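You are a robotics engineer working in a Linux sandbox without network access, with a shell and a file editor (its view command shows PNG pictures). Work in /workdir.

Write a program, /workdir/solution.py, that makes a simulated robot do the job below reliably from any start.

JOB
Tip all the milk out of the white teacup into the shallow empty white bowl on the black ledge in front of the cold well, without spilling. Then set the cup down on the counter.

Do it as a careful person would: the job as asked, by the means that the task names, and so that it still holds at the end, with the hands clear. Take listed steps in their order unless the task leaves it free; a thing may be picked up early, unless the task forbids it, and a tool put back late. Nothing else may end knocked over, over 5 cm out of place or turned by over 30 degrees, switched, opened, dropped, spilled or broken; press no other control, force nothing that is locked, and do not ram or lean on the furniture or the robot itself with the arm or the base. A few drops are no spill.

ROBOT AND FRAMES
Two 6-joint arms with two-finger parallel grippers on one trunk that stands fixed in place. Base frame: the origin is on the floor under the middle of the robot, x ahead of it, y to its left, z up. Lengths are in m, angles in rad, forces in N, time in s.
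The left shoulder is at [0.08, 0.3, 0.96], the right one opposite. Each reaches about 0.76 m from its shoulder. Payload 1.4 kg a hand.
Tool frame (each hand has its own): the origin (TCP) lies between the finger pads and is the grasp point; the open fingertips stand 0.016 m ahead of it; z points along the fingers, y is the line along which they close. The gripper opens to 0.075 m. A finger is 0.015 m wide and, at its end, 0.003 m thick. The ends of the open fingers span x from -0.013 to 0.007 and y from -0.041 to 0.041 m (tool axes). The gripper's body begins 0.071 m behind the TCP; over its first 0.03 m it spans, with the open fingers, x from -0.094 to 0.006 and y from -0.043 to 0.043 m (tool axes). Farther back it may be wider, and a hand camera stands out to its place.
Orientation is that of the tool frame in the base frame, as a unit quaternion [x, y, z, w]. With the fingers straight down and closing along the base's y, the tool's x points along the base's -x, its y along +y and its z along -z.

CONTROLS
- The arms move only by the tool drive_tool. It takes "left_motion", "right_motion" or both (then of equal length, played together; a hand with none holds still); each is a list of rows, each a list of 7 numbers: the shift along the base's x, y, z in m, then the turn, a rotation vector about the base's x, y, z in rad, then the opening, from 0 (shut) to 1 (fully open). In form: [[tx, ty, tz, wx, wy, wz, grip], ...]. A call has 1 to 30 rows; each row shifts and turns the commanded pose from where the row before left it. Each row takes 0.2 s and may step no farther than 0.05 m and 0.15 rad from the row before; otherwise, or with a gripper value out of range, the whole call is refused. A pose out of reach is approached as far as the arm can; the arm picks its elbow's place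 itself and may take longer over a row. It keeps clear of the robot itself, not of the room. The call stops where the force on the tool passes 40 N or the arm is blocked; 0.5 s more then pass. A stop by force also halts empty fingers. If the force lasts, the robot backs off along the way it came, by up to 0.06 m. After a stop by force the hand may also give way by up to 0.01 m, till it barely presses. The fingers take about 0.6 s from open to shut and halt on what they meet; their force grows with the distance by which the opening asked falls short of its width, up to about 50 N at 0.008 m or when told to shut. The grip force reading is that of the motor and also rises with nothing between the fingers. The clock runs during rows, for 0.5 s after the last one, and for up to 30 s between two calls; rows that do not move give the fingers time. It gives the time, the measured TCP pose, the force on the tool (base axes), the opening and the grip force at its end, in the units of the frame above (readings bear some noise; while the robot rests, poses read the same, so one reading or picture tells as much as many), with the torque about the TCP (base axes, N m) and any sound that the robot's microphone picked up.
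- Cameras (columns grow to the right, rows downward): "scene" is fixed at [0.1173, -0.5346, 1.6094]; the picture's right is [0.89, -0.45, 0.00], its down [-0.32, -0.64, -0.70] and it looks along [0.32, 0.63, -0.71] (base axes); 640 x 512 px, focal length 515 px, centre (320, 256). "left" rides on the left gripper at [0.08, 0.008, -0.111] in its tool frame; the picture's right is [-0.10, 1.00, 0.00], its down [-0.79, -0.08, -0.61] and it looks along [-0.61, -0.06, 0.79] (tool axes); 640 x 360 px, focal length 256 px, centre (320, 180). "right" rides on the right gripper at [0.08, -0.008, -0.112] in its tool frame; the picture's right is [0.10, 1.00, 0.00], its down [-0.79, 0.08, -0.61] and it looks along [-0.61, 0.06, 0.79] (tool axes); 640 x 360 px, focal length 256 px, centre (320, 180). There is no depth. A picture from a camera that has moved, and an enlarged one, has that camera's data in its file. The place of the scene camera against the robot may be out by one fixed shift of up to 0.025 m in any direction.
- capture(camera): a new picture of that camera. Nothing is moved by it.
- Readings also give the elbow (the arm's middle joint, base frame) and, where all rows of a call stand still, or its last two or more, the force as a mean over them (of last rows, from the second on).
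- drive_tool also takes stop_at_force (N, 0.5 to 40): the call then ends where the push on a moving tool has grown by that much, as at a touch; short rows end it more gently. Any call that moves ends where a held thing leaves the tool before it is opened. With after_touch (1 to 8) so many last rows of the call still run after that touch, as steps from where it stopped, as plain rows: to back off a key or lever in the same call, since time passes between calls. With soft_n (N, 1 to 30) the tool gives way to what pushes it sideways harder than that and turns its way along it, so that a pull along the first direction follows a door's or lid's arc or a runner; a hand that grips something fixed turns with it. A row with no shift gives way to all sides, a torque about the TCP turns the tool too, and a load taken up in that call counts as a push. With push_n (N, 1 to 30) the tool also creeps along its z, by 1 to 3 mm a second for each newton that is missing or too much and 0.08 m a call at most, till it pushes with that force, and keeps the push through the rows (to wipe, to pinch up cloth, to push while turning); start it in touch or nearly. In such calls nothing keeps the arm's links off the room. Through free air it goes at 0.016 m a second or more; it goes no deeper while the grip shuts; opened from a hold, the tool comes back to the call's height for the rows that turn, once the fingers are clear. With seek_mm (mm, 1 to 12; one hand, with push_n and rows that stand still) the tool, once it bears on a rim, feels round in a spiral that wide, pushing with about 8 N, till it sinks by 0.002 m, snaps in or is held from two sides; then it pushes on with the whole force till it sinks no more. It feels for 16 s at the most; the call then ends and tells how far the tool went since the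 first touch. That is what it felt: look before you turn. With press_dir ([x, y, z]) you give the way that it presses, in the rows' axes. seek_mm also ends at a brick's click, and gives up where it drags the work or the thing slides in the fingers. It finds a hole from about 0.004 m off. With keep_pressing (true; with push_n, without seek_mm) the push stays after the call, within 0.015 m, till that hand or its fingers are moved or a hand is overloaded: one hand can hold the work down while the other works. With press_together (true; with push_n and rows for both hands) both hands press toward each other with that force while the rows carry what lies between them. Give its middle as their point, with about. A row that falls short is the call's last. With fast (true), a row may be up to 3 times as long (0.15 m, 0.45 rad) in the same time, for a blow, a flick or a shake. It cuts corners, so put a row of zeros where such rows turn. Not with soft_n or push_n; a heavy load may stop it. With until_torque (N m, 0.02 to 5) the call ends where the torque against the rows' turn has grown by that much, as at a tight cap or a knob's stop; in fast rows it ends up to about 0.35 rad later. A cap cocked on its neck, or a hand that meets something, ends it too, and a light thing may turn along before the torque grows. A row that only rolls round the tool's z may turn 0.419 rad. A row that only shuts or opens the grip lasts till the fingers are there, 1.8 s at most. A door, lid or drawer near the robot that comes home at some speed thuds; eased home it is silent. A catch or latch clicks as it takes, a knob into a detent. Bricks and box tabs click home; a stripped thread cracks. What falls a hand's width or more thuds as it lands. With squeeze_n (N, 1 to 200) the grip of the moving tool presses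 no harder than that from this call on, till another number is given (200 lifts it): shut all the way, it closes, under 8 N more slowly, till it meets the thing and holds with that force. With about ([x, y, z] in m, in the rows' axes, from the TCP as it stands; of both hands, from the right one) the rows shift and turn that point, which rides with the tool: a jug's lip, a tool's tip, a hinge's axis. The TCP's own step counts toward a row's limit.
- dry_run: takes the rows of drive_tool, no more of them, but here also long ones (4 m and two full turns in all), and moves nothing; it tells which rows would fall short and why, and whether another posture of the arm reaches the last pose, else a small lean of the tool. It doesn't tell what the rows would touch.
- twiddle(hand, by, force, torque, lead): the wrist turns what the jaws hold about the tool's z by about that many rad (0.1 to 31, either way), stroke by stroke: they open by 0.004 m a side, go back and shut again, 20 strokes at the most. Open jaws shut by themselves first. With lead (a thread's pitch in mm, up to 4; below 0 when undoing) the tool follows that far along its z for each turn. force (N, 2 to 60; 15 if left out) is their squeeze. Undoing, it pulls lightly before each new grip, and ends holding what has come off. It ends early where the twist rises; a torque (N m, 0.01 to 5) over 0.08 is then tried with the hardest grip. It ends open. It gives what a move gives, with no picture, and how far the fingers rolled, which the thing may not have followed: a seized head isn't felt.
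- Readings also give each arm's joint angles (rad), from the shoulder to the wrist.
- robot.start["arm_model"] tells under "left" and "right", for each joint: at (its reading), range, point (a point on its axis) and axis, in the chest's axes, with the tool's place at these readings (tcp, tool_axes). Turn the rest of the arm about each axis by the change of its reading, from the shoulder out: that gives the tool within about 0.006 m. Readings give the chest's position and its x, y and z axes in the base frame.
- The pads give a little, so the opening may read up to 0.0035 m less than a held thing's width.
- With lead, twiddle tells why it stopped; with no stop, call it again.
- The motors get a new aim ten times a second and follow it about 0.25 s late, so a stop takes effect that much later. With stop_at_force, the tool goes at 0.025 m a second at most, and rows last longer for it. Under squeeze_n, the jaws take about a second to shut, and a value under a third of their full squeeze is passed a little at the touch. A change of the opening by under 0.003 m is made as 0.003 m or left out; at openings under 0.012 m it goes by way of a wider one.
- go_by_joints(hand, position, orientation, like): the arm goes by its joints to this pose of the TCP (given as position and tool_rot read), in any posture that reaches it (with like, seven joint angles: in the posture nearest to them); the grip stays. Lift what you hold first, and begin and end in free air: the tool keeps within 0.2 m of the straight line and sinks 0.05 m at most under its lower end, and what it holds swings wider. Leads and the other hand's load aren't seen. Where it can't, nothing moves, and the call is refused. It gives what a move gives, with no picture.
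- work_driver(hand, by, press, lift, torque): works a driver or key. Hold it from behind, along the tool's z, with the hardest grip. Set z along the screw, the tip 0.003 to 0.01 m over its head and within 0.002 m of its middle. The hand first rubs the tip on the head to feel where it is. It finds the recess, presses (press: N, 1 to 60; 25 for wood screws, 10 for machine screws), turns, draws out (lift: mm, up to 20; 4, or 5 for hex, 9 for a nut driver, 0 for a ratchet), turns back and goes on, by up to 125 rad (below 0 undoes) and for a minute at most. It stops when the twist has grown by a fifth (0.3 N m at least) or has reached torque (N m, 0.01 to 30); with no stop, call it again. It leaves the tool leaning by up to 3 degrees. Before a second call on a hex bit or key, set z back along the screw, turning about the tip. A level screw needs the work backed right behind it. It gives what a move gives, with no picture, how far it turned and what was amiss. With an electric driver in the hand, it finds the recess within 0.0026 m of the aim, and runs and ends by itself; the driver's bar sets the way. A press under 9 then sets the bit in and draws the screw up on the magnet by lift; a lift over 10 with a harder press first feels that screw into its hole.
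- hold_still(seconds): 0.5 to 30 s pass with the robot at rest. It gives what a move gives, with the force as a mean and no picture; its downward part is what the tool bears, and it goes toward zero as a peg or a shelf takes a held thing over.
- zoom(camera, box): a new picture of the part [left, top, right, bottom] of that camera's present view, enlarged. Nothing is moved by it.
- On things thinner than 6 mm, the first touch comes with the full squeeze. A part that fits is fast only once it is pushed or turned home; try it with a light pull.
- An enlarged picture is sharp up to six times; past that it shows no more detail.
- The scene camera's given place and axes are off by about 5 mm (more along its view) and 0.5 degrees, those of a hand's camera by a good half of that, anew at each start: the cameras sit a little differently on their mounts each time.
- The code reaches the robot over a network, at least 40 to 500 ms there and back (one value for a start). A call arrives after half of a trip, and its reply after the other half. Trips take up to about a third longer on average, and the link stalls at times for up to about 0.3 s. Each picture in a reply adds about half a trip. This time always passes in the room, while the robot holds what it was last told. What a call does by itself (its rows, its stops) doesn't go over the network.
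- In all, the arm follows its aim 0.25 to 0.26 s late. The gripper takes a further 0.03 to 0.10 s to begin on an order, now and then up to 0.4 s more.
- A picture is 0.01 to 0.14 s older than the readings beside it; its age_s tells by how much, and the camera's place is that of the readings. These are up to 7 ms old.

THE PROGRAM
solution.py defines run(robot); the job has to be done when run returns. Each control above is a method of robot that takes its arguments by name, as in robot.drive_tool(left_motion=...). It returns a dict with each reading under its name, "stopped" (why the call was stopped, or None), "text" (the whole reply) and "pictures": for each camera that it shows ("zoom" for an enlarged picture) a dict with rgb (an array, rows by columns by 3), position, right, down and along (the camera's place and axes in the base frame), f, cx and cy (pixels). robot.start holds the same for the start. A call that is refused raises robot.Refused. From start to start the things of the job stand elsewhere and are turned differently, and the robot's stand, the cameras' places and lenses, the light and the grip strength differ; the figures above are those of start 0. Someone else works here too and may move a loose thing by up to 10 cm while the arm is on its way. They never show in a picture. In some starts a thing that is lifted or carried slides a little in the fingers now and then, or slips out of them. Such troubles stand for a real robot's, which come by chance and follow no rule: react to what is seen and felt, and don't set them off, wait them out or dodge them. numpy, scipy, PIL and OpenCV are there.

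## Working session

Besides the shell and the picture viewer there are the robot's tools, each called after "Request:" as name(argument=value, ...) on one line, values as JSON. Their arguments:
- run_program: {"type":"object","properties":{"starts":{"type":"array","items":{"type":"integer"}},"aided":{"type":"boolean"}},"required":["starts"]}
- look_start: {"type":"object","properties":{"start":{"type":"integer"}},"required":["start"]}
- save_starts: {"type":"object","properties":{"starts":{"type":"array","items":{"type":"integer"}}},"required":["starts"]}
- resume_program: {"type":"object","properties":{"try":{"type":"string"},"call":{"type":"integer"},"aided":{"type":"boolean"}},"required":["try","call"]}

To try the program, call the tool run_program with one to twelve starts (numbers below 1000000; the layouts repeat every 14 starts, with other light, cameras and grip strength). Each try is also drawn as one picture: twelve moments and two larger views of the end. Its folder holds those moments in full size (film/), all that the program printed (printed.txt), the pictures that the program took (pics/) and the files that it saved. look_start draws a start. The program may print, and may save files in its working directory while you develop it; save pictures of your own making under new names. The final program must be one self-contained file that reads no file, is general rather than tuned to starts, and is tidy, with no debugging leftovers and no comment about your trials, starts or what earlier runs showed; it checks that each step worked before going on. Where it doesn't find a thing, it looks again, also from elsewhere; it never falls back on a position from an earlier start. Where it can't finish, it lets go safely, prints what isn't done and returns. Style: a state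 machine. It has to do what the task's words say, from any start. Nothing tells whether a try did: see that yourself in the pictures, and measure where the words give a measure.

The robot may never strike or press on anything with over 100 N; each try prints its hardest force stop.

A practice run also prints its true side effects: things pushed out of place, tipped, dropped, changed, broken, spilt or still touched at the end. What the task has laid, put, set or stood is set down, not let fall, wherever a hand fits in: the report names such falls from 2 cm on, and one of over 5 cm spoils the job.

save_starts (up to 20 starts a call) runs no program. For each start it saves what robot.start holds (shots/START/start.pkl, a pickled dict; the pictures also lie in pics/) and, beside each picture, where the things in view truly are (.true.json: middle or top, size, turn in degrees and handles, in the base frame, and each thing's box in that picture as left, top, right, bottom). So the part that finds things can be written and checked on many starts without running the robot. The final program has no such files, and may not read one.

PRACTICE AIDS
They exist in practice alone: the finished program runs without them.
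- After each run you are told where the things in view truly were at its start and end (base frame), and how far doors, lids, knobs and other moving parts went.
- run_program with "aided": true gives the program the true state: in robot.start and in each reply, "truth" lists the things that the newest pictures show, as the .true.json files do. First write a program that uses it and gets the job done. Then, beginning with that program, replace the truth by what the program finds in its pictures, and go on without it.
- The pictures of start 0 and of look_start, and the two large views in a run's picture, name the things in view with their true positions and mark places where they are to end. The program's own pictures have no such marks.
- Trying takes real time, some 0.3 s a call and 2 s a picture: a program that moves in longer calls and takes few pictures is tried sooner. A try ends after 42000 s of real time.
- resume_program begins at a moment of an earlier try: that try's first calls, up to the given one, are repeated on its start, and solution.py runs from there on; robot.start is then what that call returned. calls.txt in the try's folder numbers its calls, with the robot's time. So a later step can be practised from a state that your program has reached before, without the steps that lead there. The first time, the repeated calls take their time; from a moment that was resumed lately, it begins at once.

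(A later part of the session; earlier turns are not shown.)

```bash
cd /workdir; python3 -c "
import json
for s in range(20):
    d=json.load(open(f'shots/{s}/pics/000_scene.true.json'))
    print(s, open(f'shots/{s}/pics/000_scene.json').read())
    for t in (d if isinstance(d,list) else d.items()):
        if 'cup' in str(t) or 'bowl' in str(t): print('   ',t)
"
python3 -c "
from PIL import Image
ims=[Image.open(f'/workdir/shots/{s}/pics/000_scene.png') for s in range(20)]
for k in range(0,20,6):
    W=Image.new('RGB',(1920,1024))
    for i,im in enumerate(ims[k:k+6]): W.paste(im,((i%3)*640,(i//3)*512))
    W.save(f'/tmp/m{k}.png')
"
```

```text
0 {"position": [0.1173, -0.5346, 1.6094], "right": [0.8922, -0.4517, 0.0], "down": [-0.3216, -0.6352, -0.7022], "along": [0.3172, 0.6265, -0.712], "f": 515.4, "cx": 320.0, "cy": 256.0, "age_s": 0.021}
    ('things', [{'name': 'teacup', 'centre': [0.522, -0.066, 0.93], 'size': [0.112, 0.086, 0.062], 'yaw': 11.0, 'tilt': 0, 'foot_top_z': [0.899, 0.961], 'handles': [[0.573, -0.056, 0.94]], 'box': [380, 247, 434, 298]}, {'name': 'spare bowl', 'centre': [0.482, 0.103, 0.924], 'size': [0.147, 0.145, 0.05], 'yaw': 119.0, 'tilt': 0, 'foot_top_z': [0.899, 0.949], 'box': [303, 191, 383, 248]}, {'name': 'cold well thermostat', 'centre': [0.355, 0.309, 0.789], 'handles': [[0.352, 0.309, 0.789]], 'moves': 'turns', 'axis': [1.0, 0.03, 0.0], 'pivot': [0.368, 0.309, 0.789], 'now': -25.0, 'shut_open': [-75.0, 75.0], 'box': [244, 225, 256, 239]}, {'name': 'cooling switch', 'centre': [0.36, 0.394, 0.792], 'moves': 'turns', 'axis': [-0.03, 1.0, 0.0], 'pivot': [0.363, 0.394, 0.791], 'now': 10.0, 'shut_open': [-10.0, 10.0]}, {'name': 'fridge thermostat', 'centre': [0.37, -0.211, 0.789], 'handles': [[0.366, -0.211, 0.789]], 'moves': 'turns', 'axis':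 [1.0, 0.03, 0.0], 'pivot': [0.382, -0.211, 0.789], 'now': -25.0, 'shut_open': [-75.0, 75.0]}, {'name': 'canopy light switch', 'centre': [0.358, 0.469, 0.792], 'moves': 'turns', 'axis': [-0.03, 1.0, 0.0], 'pivot': [0.361, 0.469, 0.791], 'now': 10.0, 'shut_open': [-10.0, 10.0]}, {'name': 'fridge switch', 'centre': [0.375, -0.126, 0.792], 'moves': 'turns', 'axis': [-0.03, 1.0, 0.0], 'pivot': [0.378, -0.126, 0.791], 'now': 10.0, 'shut_open': [-10.0, 10.0], 'box': [344, 379, 353, 386]}, {'name': 'butter portion', 'centre': [0.726, 0.173, 0.813], 'size': [0.038, 0.029, 0.01], 'yaw': 111.0, 'tilt': 28, 'foot_top_z': [0.797, 0.828], 'box': [413, 205, 429, 215]}])
1 {"position": [0.9211, 0.1266, 1.7528], "right": [-0.2864, 0.9581, 0.0], "down": [0.7807, 0.2334, -0.5797], "along": [-0.5554, -0.166, -0.8149], "f": 703.4, "cx": 320.0, "cy": 256.0, "age_s": 0.05}
    ('things', [{'name': 'teacup', 'centre': [0.581, -0.033, 0.925], 'size': [0.112, 0.086, 0.062], 'yaw': -15.0, 'tilt': 0, 'foot_top_z': [0.894, 0.956], 'handles': [[0.631, -0.047, 0.935]], 'box': [245, 326, 317, 410]}, {'name': 'spare bowl', 'centre': [0.533, 0.131, 0.919], 'size': [0.147, 0.145, 0.05], 'yaw': 19.0, 'tilt': 0, 'foot_top_z': [0.894, 0.944], 'box': [353, 318, 475, 430]}, {'name': 'fridge thermostat', 'centre': [0.461, -0.215, 0.784], 'handles': [[0.458, -0.215, 0.784]], 'moves': 'turns', 'axis': [1.0, 0.07, 0.0], 'pivot': [0.474, -0.214, 0.784], 'now': -25.0, 'shut_open': [-75.0, 75.0]}, {'name': 'cold well thermostat', 'centre': [0.426, 0.304, 0.784], 'handles': [[0.423, 0.303, 0.784]], 'moves': 'turns', 'axis': [1.0, 0.07, 0.0], 'pivot': [0.439, 0.304, 0.784], 'now': -25.0, 'shut_open': [-75.0, 75.0]}, {'name': 'fridge switch', 'centre': [0.463, -0.13, 0.787], 'moves': 'turns', 'axis': [-0.07, 1.0, 0.0],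 'pivot': [0.466, -0.13, 0.786], 'now': 10.0, 'shut_open': [-10.0, 10.0]}, {'name': 'canopy light switch', 'centre': [0.422, 0.464, 0.787], 'moves': 'turns', 'axis': [-0.07, 1.0, 0.0], 'pivot': [0.426, 0.464, 0.786], 'now': 10.0, 'shut_open': [-10.0, 10.0]}])
2 {"position": [0.0388, -0.7004, 1.9348], "right": [0.8573, -0.5149, 0.0], "down": [-0.3962, -0.6597, -0.6386], "along": [0.3288, 0.5474, -0.7695], "f": 703.4, "cx": 320.0, "cy": 256.0, "age_s": 0.117}
    ('things', [{'name': 'teacup', 'centre': [0.573, -0.124, 0.932], 'size': [0.112, 0.086, 0.062], 'yaw': 164.0, 'tilt': 0, 'foot_top_z': [0.901, 0.963], 'handles': [[0.522, -0.11, 0.942]], 'box': [380, 245, 443, 295]}, {'name': 'spare bowl', 'centre': [0.548, 0.049, 0.926], 'size': [0.147, 0.145, 0.05], 'yaw': -127.0, 'tilt': 0, 'foot_top_z': [0.901, 0.951], 'box': [307, 185, 388, 246]}, {'name': 'fridge thermostat', 'centre': [0.395, -0.297, 0.791], 'handles': [[0.392, -0.297, 0.791]], 'moves': 'turns', 'axis': [1.0, -0.01, 0.0], 'pivot': [0.408, -0.297, 0.791], 'now': -25.0, 'shut_open': [-75.0, 75.0]}, {'name': 'cooling switch', 'centre': [0.41, 0.308, 0.794], 'moves': 'turns', 'axis': [0.01, 1.0, 0.0], 'pivot': [0.413, 0.308, 0.793], 'now': 10.0, 'shut_open': [-10.0, 10.0], 'box': [225, 202, 232, 218]}, {'name': 'cold well thermostat', 'centre': [0.401, 0.223, 0.791], 'handles': [[0.398, 0.223, 0.791]], 'moves': 'turns', 'axis': [1.0, -0.01, 0.0], 'pivot': [0.414, 0.223, 0.791], 'now': -25.0, 'shut_open': [-75.0, 75.0], 'box': [237, 231, 250, 245]}])
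3 {"position": [0.104, -0.5169, 1.6088], "right": [0.7983, -0.6023, 0.0], "down": [-0.4286, -0.5681, -0.7025], "along": [0.4231, 0.5608, -0.7117], "f": 507.2, "cx": 320.0, "cy": 256.0, "age_s": 0.036}
    ('things', [{'name': 'teacup', 'centre': [0.597, -0.128, 0.924], 'size': [0.112, 0.086, 0.062], 'yaw': 168.0, 'tilt': 0, 'foot_top_z': [0.893, 0.955], 'handles': [[0.546, -0.118, 0.933]], 'box': [393, 242, 454, 292]}, {'name': 'spare bowl', 'centre': [0.577, 0.079, 0.918], 'size': [0.147, 0.145, 0.05], 'yaw': -165.0, 'tilt': 0, 'foot_top_z': [0.893, 0.942], 'box': [302, 187, 378, 241]}, {'name': 'cold well thermostat', 'centre': [0.463, 0.251, 0.783], 'handles': [[0.46, 0.252, 0.783]], 'moves': 'turns', 'axis': [0.99, -0.11, 0.0], 'pivot': [0.476, 0.25, 0.783], 'now': -25.0, 'shut_open': [-75.0, 75.0], 'box': [248, 237, 260, 251]}, {'name': 'cooling switch', 'centre': [0.48, 0.335, 0.785], 'moves': 'turns', 'axis': [0.11, 0.99, 0.0], 'pivot': [0.483, 0.335, 0.785], 'now': 10.0, 'shut_open': [-10.0, 10.0], 'box': [238, 213, 244, 228]}, {'name': 'fridge thermostat', 'centre': [0.407, -0.266, 0.783], 'handles': [[0.404, -0.265, 0.783]], 'moves': 'turns', 'axis': [0.99, -0.11, 0.0], 'pivot': [0.42, -0.267, 0.783], 'now': -25.0, 'shut_open': [-75.0, 75.0]}, {'name': 'canopy light switch', 'centre': [0.488, 0.409, 0.785], 'moves': 'turns', 'axis': [0.11, 0.99, 0.0], 'pivot': [0.491, 0.409, 0.785], 'now': 10.0, 'shut_open': [-10.0, 10.0]}])
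4 {"position": [1.1184, 0.0709, 1.4931], "right": [-0.2067, 0.9784, 0.0], "down": [0.4837, 0.1022, -0.8692], "along": [-0.8505, -0.1797, -0.4944], "f": 703.4, "cx": 320.0, "cy": 256.0, "age_s": 0.068}
    ('things', [{'name': 'teacup', 'centre': [0.511, -0.155, 0.939], 'size': [0.112, 0.086, 0.062], 'yaw': 179.0, 'tilt': 0, 'foot_top_z': [0.908, 0.97], 'handles': [[0.458, -0.154, 0.949]], 'box': [201, 354, 279, 436]}, {'name': 'spare bowl', 'centre': [0.496, -0.004, 0.933], 'size': [0.147, 0.145, 0.05], 'yaw': -110.0, 'tilt': 0, 'foot_top_z': [0.908, 0.958], 'box': [308, 353, 443, 450]}, {'name': 'fridge thermostat', 'centre': [0.387, -0.307, 0.798], 'handles': [[0.383, -0.307, 0.798]], 'moves': 'turns', 'axis': [1.0, -0.02, 0.0], 'pivot': [0.399, -0.308, 0.798], 'now': -25.0, 'shut_open': [-75.0, 75.0]}, {'name': 'cooling switch', 'centre': [0.405, 0.297, 0.801], 'moves': 'turns', 'axis': [0.02, 1.0, 0.0], 'pivot': [0.408, 0.297, 0.8], 'now': 10.0, 'shut_open': [-10.0, 10.0]}, {'name': 'fridge switch', 'centre': [0.395, -0.223, 0.801], 'moves': 'turns', 'axis': [0.02, 1.0, 0.0], 'pivot': [0.399, -0.223, 0.8], 'now': 10.0, 'shut_open': [-10.0, 10.0]}, {'name': 'canopy light switch', 'centre': [0.406, 0.372, 0.801], 'moves': 'turns', 'axis': [0.02, 1.0, 0.0], 'pivot': [0.41, 0.372, 0.8], 'now': 10.0, 'shut_open': [-10.0, 10.0]}])
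5 {"position": [0.0255, -0.7476, 1.8693], "right": [0.8679, -0.4967, 0.0], "down": [-0.3561, -0.6222, -0.6972], "along": [0.3463, 0.6051, -0.7169], "f": 703.4, "cx": 320.0, "cy": 256.0, "age_s": 0.027}
    ('things', [{'name': 'teacup', 'centre': [0.556, -0.091, 0.929], 'size': [0.112, 0.086, 0.062], 'yaw': 139.0, 'tilt': 0, 'foot_top_z': [0.898, 0.96], 'handles': [[0.517, -0.056, 0.938]], 'box': [375, 256, 440, 306]}, {'name': 'spare bowl', 'centre': [0.533, 0.109, 0.923], 'size': [0.147, 0.145, 0.05], 'yaw': 19.0, 'tilt': 0, 'foot_top_z': [0.898, 0.948], 'box': [299, 191, 377, 248]}, {'name': 'cold well thermostat', 'centre': [0.347, 0.26, 0.788], 'handles': [[0.344, 0.26, 0.788]], 'moves': 'turns', 'axis': [0.99, 0.11, 0.0], 'pivot': [0.36, 0.262, 0.788], 'now': -25.0, 'shut_open': [-75.0, 75.0], 'box': [220, 253, 233, 267]}, {'name': 'fridge thermostat', 'centre': [0.405, -0.256, 0.788], 'handles': [[0.402, -0.257, 0.788]], 'moves': 'turns', 'axis': [0.99, 0.11, 0.0], 'pivot': [0.418, -0.255, 0.788], 'now': -25.0, 'shut_open': [-75.0, 75.0]}, {'name': 'cooling switch', 'centre': [0.345, 0.346, 0.791], 'moves': 'turns', 'axis': [-0.11, 0.99, 0.0], 'pivot': [0.348, 0.346, 0.79], 'now': 10.0, 'shut_open': [-10.0, 10.0]}, {'name': 'fridge switch', 'centre': [0.403, -0.171, 0.791], 'moves': 'turns', 'axis': [-0.11, 0.99, 0.0], 'pivot': [0.407, -0.171, 0.79], 'now': 10.0, 'shut_open': [-10.0, 10.0]}, {'name': 'canopy light switch', 'centre': [0.336, 0.42, 0.791], 'moves': 'turns', 'axis': [-0.11, 0.99, 0.0], 'pivot': [0.34, 0.42, 0.79], 'now': 10.0, 'shut_open': [-10.0, 10.0]}, {'name': 'butter portion', 'centre': [0.728, 0.156, 0.811], 'size': [0.038, 0.029, 0.01], 'yaw': 116.0, 'tilt': 28, 'foot_top_z': [0.795, 0.827], 'box': [395, 212, 413, 224]}])
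6 {"position": [0.6623, -0.6172, 1.5637], "right": [0.894, 0.448, 0.0], "down": [0.289, -0.5767, -0.7641], "along": [-0.3423, 0.6831, -0.6451], "f": 702.6, "cx": 320.0, "cy": 256.0, "age_s": 0.085}
    ('things', [{'name': 'teacup', 'centre': [0.47, -0.205, 0.934], 'size': [0.112, 0.086, 0.062], 'yaw': 173.0, 'tilt': 0, 'foot_top_z': [0.903, 0.965], 'handles': [[0.418, -0.198, 0.943]], 'box': [284, 381, 381, 466]}, {'name': 'spare bowl', 'centre': [0.541, -0.052, 0.928], 'size': [0.147, 0.145, 0.05], 'yaw': 123.0, 'tilt': 0, 'foot_top_z': [0.903, 0.953], 'box': [376, 299, 507, 398]}, {'name': 'fridge switch', 'centre': [0.349, -0.26, 0.796], 'moves': 'turns', 'axis': [0.12, 0.99, 0.0], 'pivot': [0.352, -0.261, 0.795], 'now': 10.0, 'shut_open': [-10.0, 10.0]}, {'name': 'fridge thermostat', 'centre': [0.331, -0.344, 0.793], 'handles': [[0.328, -0.343, 0.793]], 'moves': 'turns', 'axis': [0.99, -0.12, 0.0], 'pivot': [0.344, -0.345, 0.793], 'now': -25.0, 'shut_open': [-75.0, 75.0]}, {'name': 'cooling switch', 'centre': [0.412, 0.256, 0.796], 'moves': 'turns', 'axis': [0.12, 0.99, 0.0], 'pivot': [0.415, 0.255, 0.795], 'now': 10.0, 'shut_open': [-10.0, 10.0]}, {'name': 'canopy light switch', 'centre': [0.421, 0.33, 0.796], 'moves': 'turns', 'axis': [0.12, 0.99, 0.0], 'pivot': [0.424, 0.33, 0.795], 'now': 10.0, 'shut_open': [-10.0, 10.0]}, {'name': 'cold well thermostat', 'centre': [0.394, 0.172, 0.793], 'handles': [[0.391, 0.173, 0.793]], 'moves': 'turns', 'axis': [0.99, -0.12, 0.0], 'pivot': [0.407, 0.171, 0.793], 'now': -25.0, 'shut_open': [-75.0, 75.0]}, {'name': 'side plate', 'centre': [0.59, 0.637, 0.913], 'size': [0.2, 0.197, 0.02], 'yaw': -115.0, 'tilt': 0, 'foot_top_z': [0.903, 0.923], 'box': [532, 105, 640, 144]}, {'name': 'side plate', 'centre': [0.591, 0.637, 0.919],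 'size': [0.2, 0.197, 0.02], 'yaw': -101.0, 'tilt': 0, 'foot_top_z': [0.909, 0.929], 'box': [533, 104, 640, 141]}, {'name': 'side plate', 'centre': [0.591, 0.637, 0.925], 'size': [0.2, 0.197, 0.02], 'yaw': -94.0, 'tilt': 0, 'foot_top_z': [0.915, 0.935], 'box': [533, 101, 640, 138]}, {'name': 'side plate', 'centre': [0.59, 0.637, 0.931], 'size': [0.2, 0.197, 0.02], 'yaw': -95.0, 'tilt': 0, 'foot_top_z': [0.921, 0.941], 'box': [534, 96, 640, 135]}, {'name': 'side plate', 'centre': [0.59, 0.637, 0.938], 'size': [0.2, 0.197, 0.02], 'yaw': -107.0, 'tilt': 0, 'foot_top_z': [0.928, 0.948], 'box': [535, 96, 640, 131]}, {'name': 'side plate', 'centre': [0.59, 0.637, 0.944], 'size': [0.2, 0.197, 0.02], 'yaw': -102.0, 'tilt': 0, 'foot_top_z': [0.934, 0.954], 'box': [535, 75, 640, 128]}])
7 {"position": [0.7699, 0.4014, 1.7427], "right": [-0.7431, 0.6692, 0.0], "down": [0.5343, 0.5934, -0.602], "along": [-0.4028, -0.4473, -0.7985], "f": 703.4, "cx": 320.0, "cy": 256.0, "age_s": 0.03}
    ('things', [{'name': 'teacup', 'centre': [0.56, -0.025, 0.935], 'size': [0.112, 0.086, 0.062], 'yaw': -37.0, 'tilt': 0, 'foot_top_z': [0.904, 0.966], 'handles': [[0.601, -0.057, 0.945]], 'box': [189, 301, 277, 372]}, {'name': 'spare bowl', 'centre': [0.527, 0.16, 0.929], 'size': [0.147, 0.145, 0.05], 'yaw': -170.0, 'tilt': 0, 'foot_top_z': [0.904, 0.954], 'box': [288, 366, 419, 491]}, {'name': 'cold well thermostat', 'centre': [0.411, 0.315, 0.794], 'handles': [[0.408, 0.315, 0.794]], 'moves': 'turns', 'axis': [1.0, 0.04, 0.0], 'pivot': [0.424, 0.315, 0.794], 'now': -25.0, 'shut_open': [-75.0, 75.0]}, {'name': 'fridge thermostat', 'centre': [0.431, -0.205, 0.794], 'handles': [[0.427, -0.205, 0.794]], 'moves': 'turns', 'axis': [1.0, 0.04, 0.0], 'pivot': [0.443, -0.204, 0.794], 'now': -25.0, 'shut_open':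 [-75.0, 75.0]}, {'name': 'canopy light switch', 'centre': [0.413, 0.475, 0.797], 'moves': 'turns', 'axis': [-0.04, 1.0, 0.0], 'pivot': [0.416, 0.475, 0.796], 'now': 10.0, 'shut_open': [-10.0, 10.0]}, {'name': 'fridge switch', 'centre': [0.435, -0.119, 0.797], 'moves': 'turns', 'axis': [-0.04, 1.0, 0.0], 'pivot': [0.438, -0.119, 0.796], 'now': 10.0, 'shut_open': [-10.0, 10.0]}])
8 {"position": [0.014, -0.454, 1.5981], "right": [0.7439, -0.6683, 0.0], "down": [-0.4662, -0.5189, -0.7165], "along": [0.4789, 0.533, -0.6976], "f": 517.9, "cx": 320.0, "cy": 256.0, "age_s": 0.047}
    ('things', [{'name': 'teacup', 'centre': [0.588, -0.083, 0.922], 'size': [0.112, 0.086, 0.062], 'yaw': 3.0, 'tilt': 0, 'foot_top_z': [0.891, 0.953], 'handles': [[0.64, -0.08, 0.932]], 'box': [391, 243, 442, 293]}, {'name': 'spare bowl', 'centre': [0.56, 0.084, 0.916], 'size': [0.147, 0.145, 0.05], 'yaw': 135.0, 'tilt': 0, 'foot_top_z': [0.891, 0.941], 'box': [304, 199, 383, 255]}, {'name': 'cold well thermostat', 'centre': [0.382, 0.275, 0.781], 'handles': [[0.379, 0.275, 0.781]], 'moves': 'turns', 'axis': [1.0, -0.01, 0.0], 'pivot': [0.395, 0.275, 0.781], 'now': -25.0, 'shut_open': [-75.0, 75.0], 'box': [213, 264, 227, 278]}, {'name': 'fridge thermostat', 'centre': [0.374, -0.245, 0.781], 'handles': [[0.371, -0.245, 0.781]], 'moves': 'turns', 'axis': [1.0, -0.01, 0.0], 'pivot': [0.387, -0.245, 0.781], 'now': -25.0, 'shut_open': [-75.0, 75.0], 'box': [395, 443, 406, 455]}, {'name': 'cooling switch', 'centre': [0.39, 0.36, 0.784], 'moves': 'turns', 'axis': [0.01, 1.0, 0.0], 'pivot': [0.394, 0.36, 0.783], 'now': 10.0, 'shut_open': [-10.0, 10.0], 'box': [198, 243, 205, 256]}, {'name': 'fridge switch', 'centre': [0.383, -0.16, 0.784], 'moves': 'turns', 'axis': [0.01, 1.0, 0.0], 'pivot': [0.386, -0.16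, 0.783], 'now': 10.0, 'shut_open': [-10.0, 10.0]}, {'name': 'canopy light switch', 'centre': [0.391, 0.435, 0.784], 'moves': 'turns', 'axis': [0.01, 1.0, 0.0], 'pivot': [0.395, 0.435, 0.783], 'now': 10.0, 'shut_open': [-10.0, 10.0], 'box': [181, 224, 187, 232]}])
9 {"position": [0.7253, -0.444, 1.6267], "right": [0.7287, 0.6848, 0.0], "down": [0.491, -0.5224, -0.6971], "along": [-0.4774, 0.508, -0.7169], "f": 621.2, "cx": 320.0, "cy": 256.0, "age_s": 0.094}
    ('things', [{'name': 'teacup', 'centre': [0.459, -0.131, 0.927], 'size': [0.112, 0.086, 0.062], 'yaw': 149.0, 'tilt': 0, 'foot_top_z': [0.896, 0.958], 'handles': [[0.414, -0.103, 0.937]], 'box': [295, 356, 368, 437]}, {'name': 'spare bowl', 'centre': [0.434, 0.056, 0.921], 'size': [0.147, 0.145, 0.05], 'yaw': 107.0, 'tilt': 0, 'foot_top_z': [0.896, 0.946], 'box': [352, 257, 460, 341]}, {'name': 'fridge thermostat', 'centre': [0.349, -0.304, 0.787], 'handles': [[0.346, -0.304, 0.787]], 'moves': 'turns', 'axis': [1.0, -0.02, 0.0], 'pivot': [0.362, -0.304, 0.787], 'now': -25.0, 'shut_open': [-75.0, 75.0]}, {'name': 'cooling switch', 'centre': [0.369, 0.301, 0.789], 'moves': 'turns', 'axis': [0.02, 1.0, 0.0], 'pivot': [0.372, 0.301, 0.789], 'now': 10.0, 'shut_open': [-10.0, 10.0]}, {'name': 'fridge switch', 'centre': [0.358, -0.219, 0.789], 'moves': 'turns', 'axis': [0.02, 1.0, 0.0], 'pivot': [0.362, -0.219, 0.789], 'now': 10.0, 'shut_open': [-10.0, 10.0]}, {'name': 'cold well thermostat', 'centre': [0.36, 0.216, 0.787], 'handles': [[0.357, 0.216, 0.787]], 'moves': 'turns', 'axis': [1.0, -0.02, 0.0], 'pivot': [0.373, 0.216, 0.787], 'now': -25.0, 'shut_open': [-75.0, 75.0]}, {'name': 'canopy light switch', 'centre': [0.371, 0.376, 0.789], 'moves': 'turns', 'axis': [0.02, 1.0, 0.0], 'pivot': [0.374, 0.376, 0.789], 'now':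 10.0, 'shut_open': [-10.0, 10.0]}, {'name': 'serving fork', 'centre': [0.711, 0.175, 0.78], 'size': [0.19, 0.026, 0.015], 'yaw': -108.0, 'tilt': 174, 'foot_top_z': [0.765, 0.796], 'box': [546, 395, 634, 448]}])
< truncated lines 21-26 >
...ight switch', 'centre': [0.457, 0.356, 0.8], 'moves': 'turns', 'axis': [0.11, 0.99, 0.0], 'pivot': [0.46, 0.356, 0.8], 'now': 10.0, 'shut_open': [-10.0, 10.0], 'box': [270, 171, 276, 191]}, {'name': 'cold well thermostat', 'centre': [0.431, 0.198, 0.798], 'handles': [[0.428, 0.198, 0.798]], 'moves': 'turns', 'axis': [0.99, -0.11, 0.0], 'pivot': [0.444, 0.197, 0.798], 'now': -25.0, 'shut_open': [-75.0, 75.0], 'box': [277, 245, 289, 264]}, {'name': 'foil lid', 'centre': [0.723, -0.213, 0.835], 'corners': [[0.752, -0.212, 0.833], [0.717, -0.186, 0.827], [0.695, -0.214, 0.837], [0.729, -0.242, 0.844]], 'top_z': 0.844, 'own_corners': [[0.695, -0.214, 0.837], [0.729, -0.242, 0.844], [0.752, -0.212, 0.833], [0.717, -0.186, 0.827]], 'lies_open': 1.0, 'box': [550, 411, 584, 442]}, {'name': 'cream cheese portion', 'centre': [0.723, -0.215, 0.827], 'size': [0.047, 0.041, 0.016], 'yaw': -37.0, 'tilt': 17, 'foot_top_z': [0.811, 0.843], 'box': [560, 436, 575, 442]}])
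13 {"position": [0.1623, 0.477, 1.6853], "right": [-0.823, -0.568, 0.0], "down": [-0.4507, 0.6531, -0.6086], "along": [0.3457, -0.5009, -0.7935], "f": 536.7, "cx": 320.0, "cy": 256.0, "age_s": 0.093}
    ('things', [{'name': 'teacup', 'centre': [0.611, -0.084, 0.931], 'size': [0.112, 0.086, 0.062], 'yaw': 2.0, 'tilt': 0, 'foot_top_z': [0.9, 0.962], 'handles': [[0.664, -0.082, 0.94]], 'box': [271, 174, 325, 221]}, {'name': 'spare bowl', 'centre': [0.596, 0.11, 0.925], 'size': [0.147, 0.145, 0.05], 'yaw': -168.0, 'tilt': 0, 'foot_top_z': [0.9, 0.95], 'box': [191, 231, 281, 303]}, {'name': 'fridge thermostat', 'centre': [0.444, -0.226, 0.79], 'handles': [[0.441, -0.226, 0.79]], 'moves': 'turns', 'axis': [1.0, 0.04, 0.0], 'pivot': [0.457, -0.226, 0.79], 'now': -25.0, 'shut_open': [-75.0, 75.0], 'box': [393, 230, 406, 245]}, {'name': 'cold well thermostat', 'centre': [0.425, 0.293, 0.79], 'handles': [[0.422, 0.293, 0.79]], 'moves': 'turns', 'axis': [1.0, 0.04, 0.0], 'pivot': [0.438, 0.294, 0.79], 'now': -25.0, 'shut_open': [-75.0, 75.0], 'box': [248, 439, 260, 452]}, {'name': 'cooling switch', 'centre': [0.43, 0.379, 0.793], 'moves': 'turns', 'axis': [-0.04, 1.0, 0.0], 'pivot': [0.433, 0.379, 0.792], 'now': 10.0, 'shut_open': [-10.0, 10.0], 'box': [213, 475, 229, 495]}, {'name': 'fridge switch', 'centre': [0.448, -0.141, 0.793], 'moves': 'turns', 'axis': [-0.04, 1.0, 0.0], 'pivot': [0.452, -0.141, 0.792], 'now': 10.0, 'shut_open': [-10.0, 10.0], 'box': [375, 253, 383, 270]}, {'name': 'canopy light switch', 'centre': [0.427, 0.453, 0.793], 'moves': 'turns', 'axis': [-0.04, 1.0, 0.0], 'pivot': [0.43, 0.454, 0.792], 'now': 10.0, 'shut_open': [-10.0, 10.0]}, {'name': 'foil lid', 'centre': [0.775, -0.07, 0.827], 'corners': [[0.803, -0.065, 0.826], [0.765, -0.044, 0.82], [0.747, -0.075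, 0.829], [0.785, -0.098, 0.836]], 'top_z': 0.836, 'own_corners': [[0.747, -0.075, 0.829], [0.785, -0.098, 0.836], [0.803, -0.065, 0.826], [0.765, -0.044, 0.82]], 'lies_open': 1.0, 'box': [221, 193, 239, 210]}])
14 {"position": [-0.274, -0.7854, 2.2397], "right": [0.768, -0.6404, 0.0], "down": [-0.491, -0.5888, -0.6421], "along": [0.4112, 0.4931, -0.7666], "f": 703.4, "cx": 320.0, "cy": 256.0, "age_s": 0.061}
    ('things', [{'name': 'teacup', 'centre': [0.522, -0.066, 0.93], 'size': [0.112, 0.086, 0.062], 'yaw': 11.0, 'tilt': 0, 'foot_top_z': [0.899, 0.961], 'handles': [[0.573, -0.056, 0.939]], 'box': [354, 249, 391, 286]}, {'name': 'spare bowl', 'centre': [0.482, 0.103, 0.924], 'size': [0.147, 0.145, 0.05], 'yaw': 119.0, 'tilt': 0, 'foot_top_z': [0.899, 0.949], 'box': [285, 209, 347, 256]}, {'name': 'cold well thermostat', 'centre': [0.355, 0.309, 0.789], 'handles': [[0.352, 0.309, 0.789]], 'moves': 'turns', 'axis': [1.0, 0.03, 0.0], 'pivot': [0.368, 0.309, 0.789], 'now': -25.0, 'shut_open': [-75.0, 75.0], 'box': [226, 246, 237, 256]}, {'name': 'cooling switch', 'centre': [0.36, 0.394, 0.792], 'moves': 'turns', 'axis': [-0.03, 1.0, 0.0], 'pivot': [0.363, 0.394, 0.791], 'now': 10.0, 'shut_open': [-10.0, 10.0], 'box': [211, 225, 218, 238]}, {'name': 'fridge thermostat', 'centre': [0.37, -0.211, 0.789], 'handles': [[0.366, -0.211, 0.789]], 'moves': 'turns', 'axis': [1.0, 0.03, 0.0], 'pivot': [0.382, -0.211, 0.789], 'now': -25.0, 'shut_open': [-75.0, 75.0]}, {'name': 'canopy light switch', 'centre': [0.358, 0.469, 0.792], 'moves': 'turns', 'axis': [-0.03, 1.0, 0.0], 'pivot': [0.361, 0.469, 0.791], 'now': 10.0, 'shut_open': [-10.0, 10.0]}, {'name': 'fridge switch', 'centre': [0.375, -0.126, 0.792], 'moves': 'turns', 'axis': [-0.03, 1.0, 0.0], 'pivot': [0.378, -0.126, 0.791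], 'now': 10.0, 'shut_open': [-10.0, 10.0]}, {'name': 'butter portion', 'centre': [0.726, 0.173, 0.812], 'size': [0.038, 0.029, 0.01], 'yaw': 111.0, 'tilt': 28, 'foot_top_z': [0.796, 0.828], 'box': [361, 203, 375, 213]}])
15 {"position": [0.0864, -0.4529, 1.6535], "right": [0.8049, -0.5934, 0.0], "down": [-0.4329, -0.5872, -0.684], "along": [0.4059, 0.5506, -0.7295], "f": 538.3, "cx": 320.0, "cy": 256.0, "age_s": 0.047}
    ('things', [{'name': 'teacup', 'centre': [0.581, -0.033, 0.938], 'size': [0.112, 0.086, 0.062], 'yaw': -15.0, 'tilt': 0, 'foot_top_z': [0.907, 0.969], 'handles': [[0.631, -0.047, 0.947]], 'box': [375, 229, 434, 279]}, {'name': 'spare bowl', 'centre': [0.533, 0.131, 0.932], 'size': [0.147, 0.145, 0.05], 'yaw': 19.0, 'tilt': 0, 'foot_top_z': [0.907, 0.956], 'box': [288, 185, 368, 243]}, {'name': 'fridge thermostat', 'centre': [0.461, -0.215, 0.797], 'handles': [[0.458, -0.215, 0.797]], 'moves': 'turns', 'axis': [1.0, 0.07, 0.0], 'pivot': [0.474, -0.214, 0.797], 'now': -25.0, 'shut_open': [-75.0, 75.0]}, {'name': 'cold well thermostat', 'centre': [0.426, 0.304, 0.797], 'handles': [[0.423, 0.303, 0.797]], 'moves': 'turns', 'axis': [1.0, 0.07, 0.0], 'pivot': [0.439, 0.304, 0.797], 'now': -25.0, 'shut_open': [-75.0, 75.0], 'box': [236, 235, 249, 249]}, {'name': 'fridge switch', 'centre': [0.463, -0.13, 0.799], 'moves': 'turns', 'axis': [-0.07, 1.0, 0.0], 'pivot': [0.466, -0.13, 0.799], 'now': 10.0, 'shut_open': [-10.0, 10.0]}, {'name': 'canopy light switch', 'centre': [0.422, 0.464, 0.799], 'moves': 'turns', 'axis': [-0.07, 1.0, 0.0], 'pivot': [0.426, 0.464, 0.799], 'now': 10.0, 'shut_open': [-10.0, 10.0]}])
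16 {"position": [0.1205, 0.6808, 1.9744], "right": [-0.9204, -0.391, 0.0], "down": [-0.314, 0.7394, -0.5956], "along": [0.2328, -0.5482, -0.8033], "f": 703.4, "cx": 320.0, "cy": 256.0, "age_s": 0.035}
    ('things', [{'name': 'teacup', 'centre': [0.573, -0.124, 0.924], 'size': [0.112, 0.086, 0.062], 'yaw': 164.0, 'tilt': 0, 'foot_top_z': [0.893, 0.955], 'handles': [[0.522, -0.11, 0.934]], 'box': [247, 169, 299, 215]}, {'name': 'spare bowl', 'centre': [0.548, 0.049, 0.918], 'size': [0.147, 0.145, 0.05], 'yaw': -127.0, 'tilt': 0, 'foot_top_z': [0.893, 0.943], 'box': [204, 232, 289, 301]}, {'name': 'fridge thermostat', 'centre': [0.395, -0.297, 0.783], 'handles': [[0.392, -0.297, 0.783]], 'moves': 'turns', 'axis': [1.0, -0.01, 0.0], 'pivot': [0.408, -0.297, 0.783], 'now': -25.0, 'shut_open': [-75.0, 75.0], 'box': [381, 204, 393, 218]}, {'name': 'cooling switch', 'centre': [0.41, 0.308, 0.786], 'moves': 'turns', 'axis': [0.01, 1.0, 0.0], 'pivot': [0.413, 0.308, 0.785], 'now': 10.0, 'shut_open': [-10.0, 10.0], 'box': [253, 457, 262, 466]}, {'name': 'cold well thermostat', 'centre': [0.401, 0.223, 0.783], 'handles': [[0.398, 0.223, 0.783]], 'moves': 'turns', 'axis': [1.0, -0.01, 0.0], 'pivot': [0.414, 0.223, 0.783], 'now': -25.0, 'shut_open': [-75.0, 75.0]}, {'name': 'fridge switch', 'centre': [0.403, -0.212, 0.786], 'moves': 'turns', 'axis': [0.01, 1.0, 0.0], 'pivot': [0.407, -0.212, 0.785], 'now': 10.0, 'shut_open': [-10.0, 10.0], 'box': [367, 229, 374, 246]}, {'name': 'canopy light switch', 'centre': [0.41, 0.383, 0.786], 'moves': 'turns', 'axis': [0.01, 1.0, 0.0], 'pivot': [0.414, 0.383, 0.785], 'now': 10.0, 'shut_open': [-10.0, 10.0], 'box': [232, 487, 245, 507]}])
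17 {"position": [0.1119, -0.6765, 1.9754], "right": [0.8692, -0.4945, 0.0], "down": [-0.3967, -0.6972, -0.5971], "along": [0.2953, 0.519, -0.8022], "f": 703.4, "cx": 320.0, "cy": 256.0, "age_s": 0.12}
    ('things', [{'name': 'teacup', 'centre': [0.597, -0.128, 0.923], 'size': [0.112, 0.086, 0.062], 'yaw': 168.0, 'tilt': 0, 'foot_top_z': [0.892, 0.954], 'handles': [[0.546, -0.118, 0.932]], 'box': [379, 248, 442, 297]}, {'name': 'spare bowl', 'centre': [0.577, 0.079, 0.916], 'size': [0.147, 0.145, 0.05], 'yaw': -165.0, 'tilt': 0, 'foot_top_z': [0.892, 0.941], 'box': [300, 172, 379, 234]}, {'name': 'cold well thermostat', 'centre': [0.463, 0.251, 0.782], 'handles': [[0.46, 0.252, 0.782]], 'moves': 'turns', 'axis': [0.99, -0.11, 0.0], 'pivot': [0.476, 0.25, 0.782], 'now': -25.0, 'shut_open': [-75.0, 75.0], 'box': [248, 209, 260, 223]}, {'name': 'cooling switch', 'centre': [0.48, 0.335, 0.784], 'moves': 'turns', 'axis': [0.11, 0.99, 0.0], 'pivot': [0.483, 0.335, 0.784], 'now': 10.0, 'shut_open': [-10.0, 10.0], 'box': [239, 179, 246, 195]}, {'name': 'fridge thermostat', 'centre': [0.407, -0.266, 0.782], 'handles': [[0.404, -0.265, 0.782]], 'moves': 'turns', 'axis': [0.99, -0.11, 0.0], 'pivot': [0.42, -0.267, 0.782], 'now': -25.0, 'shut_open': [-75.0, 75.0]}, {'name': 'canopy light switch', 'centre': [0.488, 0.409, 0.784], 'moves': 'turns', 'axis': [0.11, 0.99, 0.0], 'pivot': [0.491, 0.409, 0.784], 'now': 10.0, 'shut_open': [-10.0, 10.0]}, {'name': 'serving fork', 'centre': [0.809, 0.18, 0.775], 'size': [0.19, 0.026, 0.015], 'yaw': -113.0, 'tilt': 174, 'foot_top_z': [0.76, 0.791], 'box': [392, 156, 405, 182]}])
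18 {"position": [0.0615, -0.462, 1.6426], "right": [0.782, -0.6233, 0.0], "down": [-0.4743, -0.5951, -0.6488], "along": [0.4044, 0.5073, -0.761], "f": 572.0, "cx": 320.0, "cy": 256.0, "age_s": 0.032}
    ('things', [{'name': 'teacup', 'centre': [0.511, -0.155, 0.925], 'size': [0.112, 0.086, 0.062], 'yaw': 179.0, 'tilt': 0, 'foot_top_z': [0.894, 0.956], 'handles': [[0.458, -0.154, 0.934]], 'box': [402, 258, 468, 315]}, {'name': 'spare bowl', 'centre': [0.496, -0.004, 0.919], 'size': [0.147, 0.145, 0.05], 'yaw': -110.0, 'tilt': 0, 'foot_top_z': [0.894, 0.943], 'box': [312, 205, 404, 275]}, {'name': 'fridge thermostat', 'centre': [0.387, -0.307, 0.784], 'handles': [[0.383, -0.307, 0.784]], 'moves': 'turns', 'axis': [1.0, -0.02, 0.0], 'pivot': [0.399, -0.308, 0.784], 'now': -25.0, 'shut_open': [-75.0, 75.0]}, {'name': 'cooling switch', 'centre': [0.405, 0.297, 0.786], 'moves': 'turns', 'axis': [0.02, 1.0, 0.0], 'pivot': [0.408, 0.297, 0.786], 'now': 10.0, 'shut_open': [-10.0, 10.0], 'box': [219, 215, 227, 233]}, {'name': 'canopy light switch', 'centre': [0.406, 0.372, 0.786], 'moves': 'turns', 'axis': [0.02, 1.0, 0.0], 'pivot': [0.41, 0.372, 0.786], 'now': 10.0, 'shut_open': [-10.0, 10.0], 'box': [202, 203, 208, 212]}, {'name': 'cold well thermostat', 'centre': [0.396, 0.212, 0.784], 'handles': [[0.393, 0.213, 0.784]], 'moves': 'turns', 'axis': [1.0, -0.02, 0.0], 'pivot': [0.409, 0.212, 0.784], 'now': -25.0, 'shut_open': [-75.0, 75.0], 'box': [236, 244, 250, 260]}, {'name': 'foil lid', 'centre': [0.725, -0.169, 0.821], 'corners': [[0.754, -0.166, 0.819], [0.717, -0.143, 0.813], [0.697, -0.173, 0.823], [0.734, -0.198, 0.83]], 'top_z': 0.83, 'own_corners': [[0.697, -0.173, 0.823], [0.734, -0.198, 0.83], [0.754, -0.166, 0.819], [0.717, -0.143, 0.813]], 'lies_open': 1.0, 'box':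 [513, 267, 526, 279]}])
19 {"position": [0.1653, -0.5701, 1.5938], "right": [0.8952, -0.4456, 0.0], "down": [-0.3088, -0.6204, -0.7209], "along": [0.3213, 0.6454, -0.693], "f": 506.3, "cx": 320.0, "cy": 256.0, "age_s": 0.053}
    ('things', [{'name': 'teacup', 'centre': [0.556, -0.091, 0.928], 'size': [0.112, 0.086, 0.062], 'yaw': 139.0, 'tilt': 0, 'foot_top_z': [0.897, 0.959], 'handles': [[0.517, -0.056, 0.937]], 'box': [356, 261, 421, 312]}, {'name': 'spare bowl', 'centre': [0.533, 0.109, 0.922], 'size': [0.147, 0.145, 0.05], 'yaw': 19.0, 'tilt': 0, 'foot_top_z': [0.897, 0.946], 'box': [286, 197, 362, 251]}, {'name': 'cold well thermostat', 'centre': [0.347, 0.26, 0.787], 'handles': [[0.344, 0.26, 0.787]], 'moves': 'turns', 'axis': [0.99, 0.11, 0.0], 'pivot': [0.36, 0.262, 0.787], 'now': -25.0, 'shut_open': [-75.0, 75.0], 'box': [213, 252, 226, 266]}, {'name': 'cooling switch', 'centre': [0.345, 0.346, 0.789], 'moves': 'turns', 'axis': [-0.11, 0.99, 0.0], 'pivot': [0.348, 0.346, 0.789], 'now': 10.0, 'shut_open': [-10.0, 10.0], 'box': [203, 228, 209, 244]}, {'name': 'fridge thermostat', 'centre': [0.405, -0.256, 0.787], 'handles': [[0.402, -0.257, 0.787]], 'moves': 'turns', 'axis': [0.99, 0.11, 0.0], 'pivot': [0.418, -0.255, 0.787], 'now': -25.0, 'shut_open': [-75.0, 75.0]}, {'name': 'canopy light switch', 'centre': [0.336, 0.42, 0.789], 'moves': 'turns', 'axis': [-0.11, 0.99, 0.0], 'pivot': [0.34, 0.42, 0.789], 'now': 10.0, 'shut_open': [-10.0, 10.0]}, {'name': 'fridge switch', 'centre': [0.403, -0.171, 0.789], 'moves': 'turns', 'axis': [-0.11, 0.99, 0.0], 'pivot': [0.407, -0.171, 0.789], 'now': 10.0, 'shut_open': [-10.0, 10.0]}, {'name': 'ham platter', 'centre': [0.728, 0.377, 0.769], 'size': [0.324, 0.175, 0.021], 'yaw': -84.0, 'tilt': 0, 'foot_top_z': [0.759, 0.78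], 'box': [309, 154, 405, 223]}, {'name': 'ham slice', 'centre': [0.738, 0.322, 0.769], 'corners': [[0.79, 0.31, 0.763], [0.761, 0.374, 0.778], [0.681, 0.313, 0.769], [0.73, 0.27, 0.763]], 'top_z': 0.784, 'own_corners': [[0.701, 0.292, 0.763], [0.73, 0.27, 0.763], [0.791, 0.318, 0.764], [0.775, 0.35, 0.766]], 'lies_open': 0.71, 'box': [348, 187, 360, 201]}])
```

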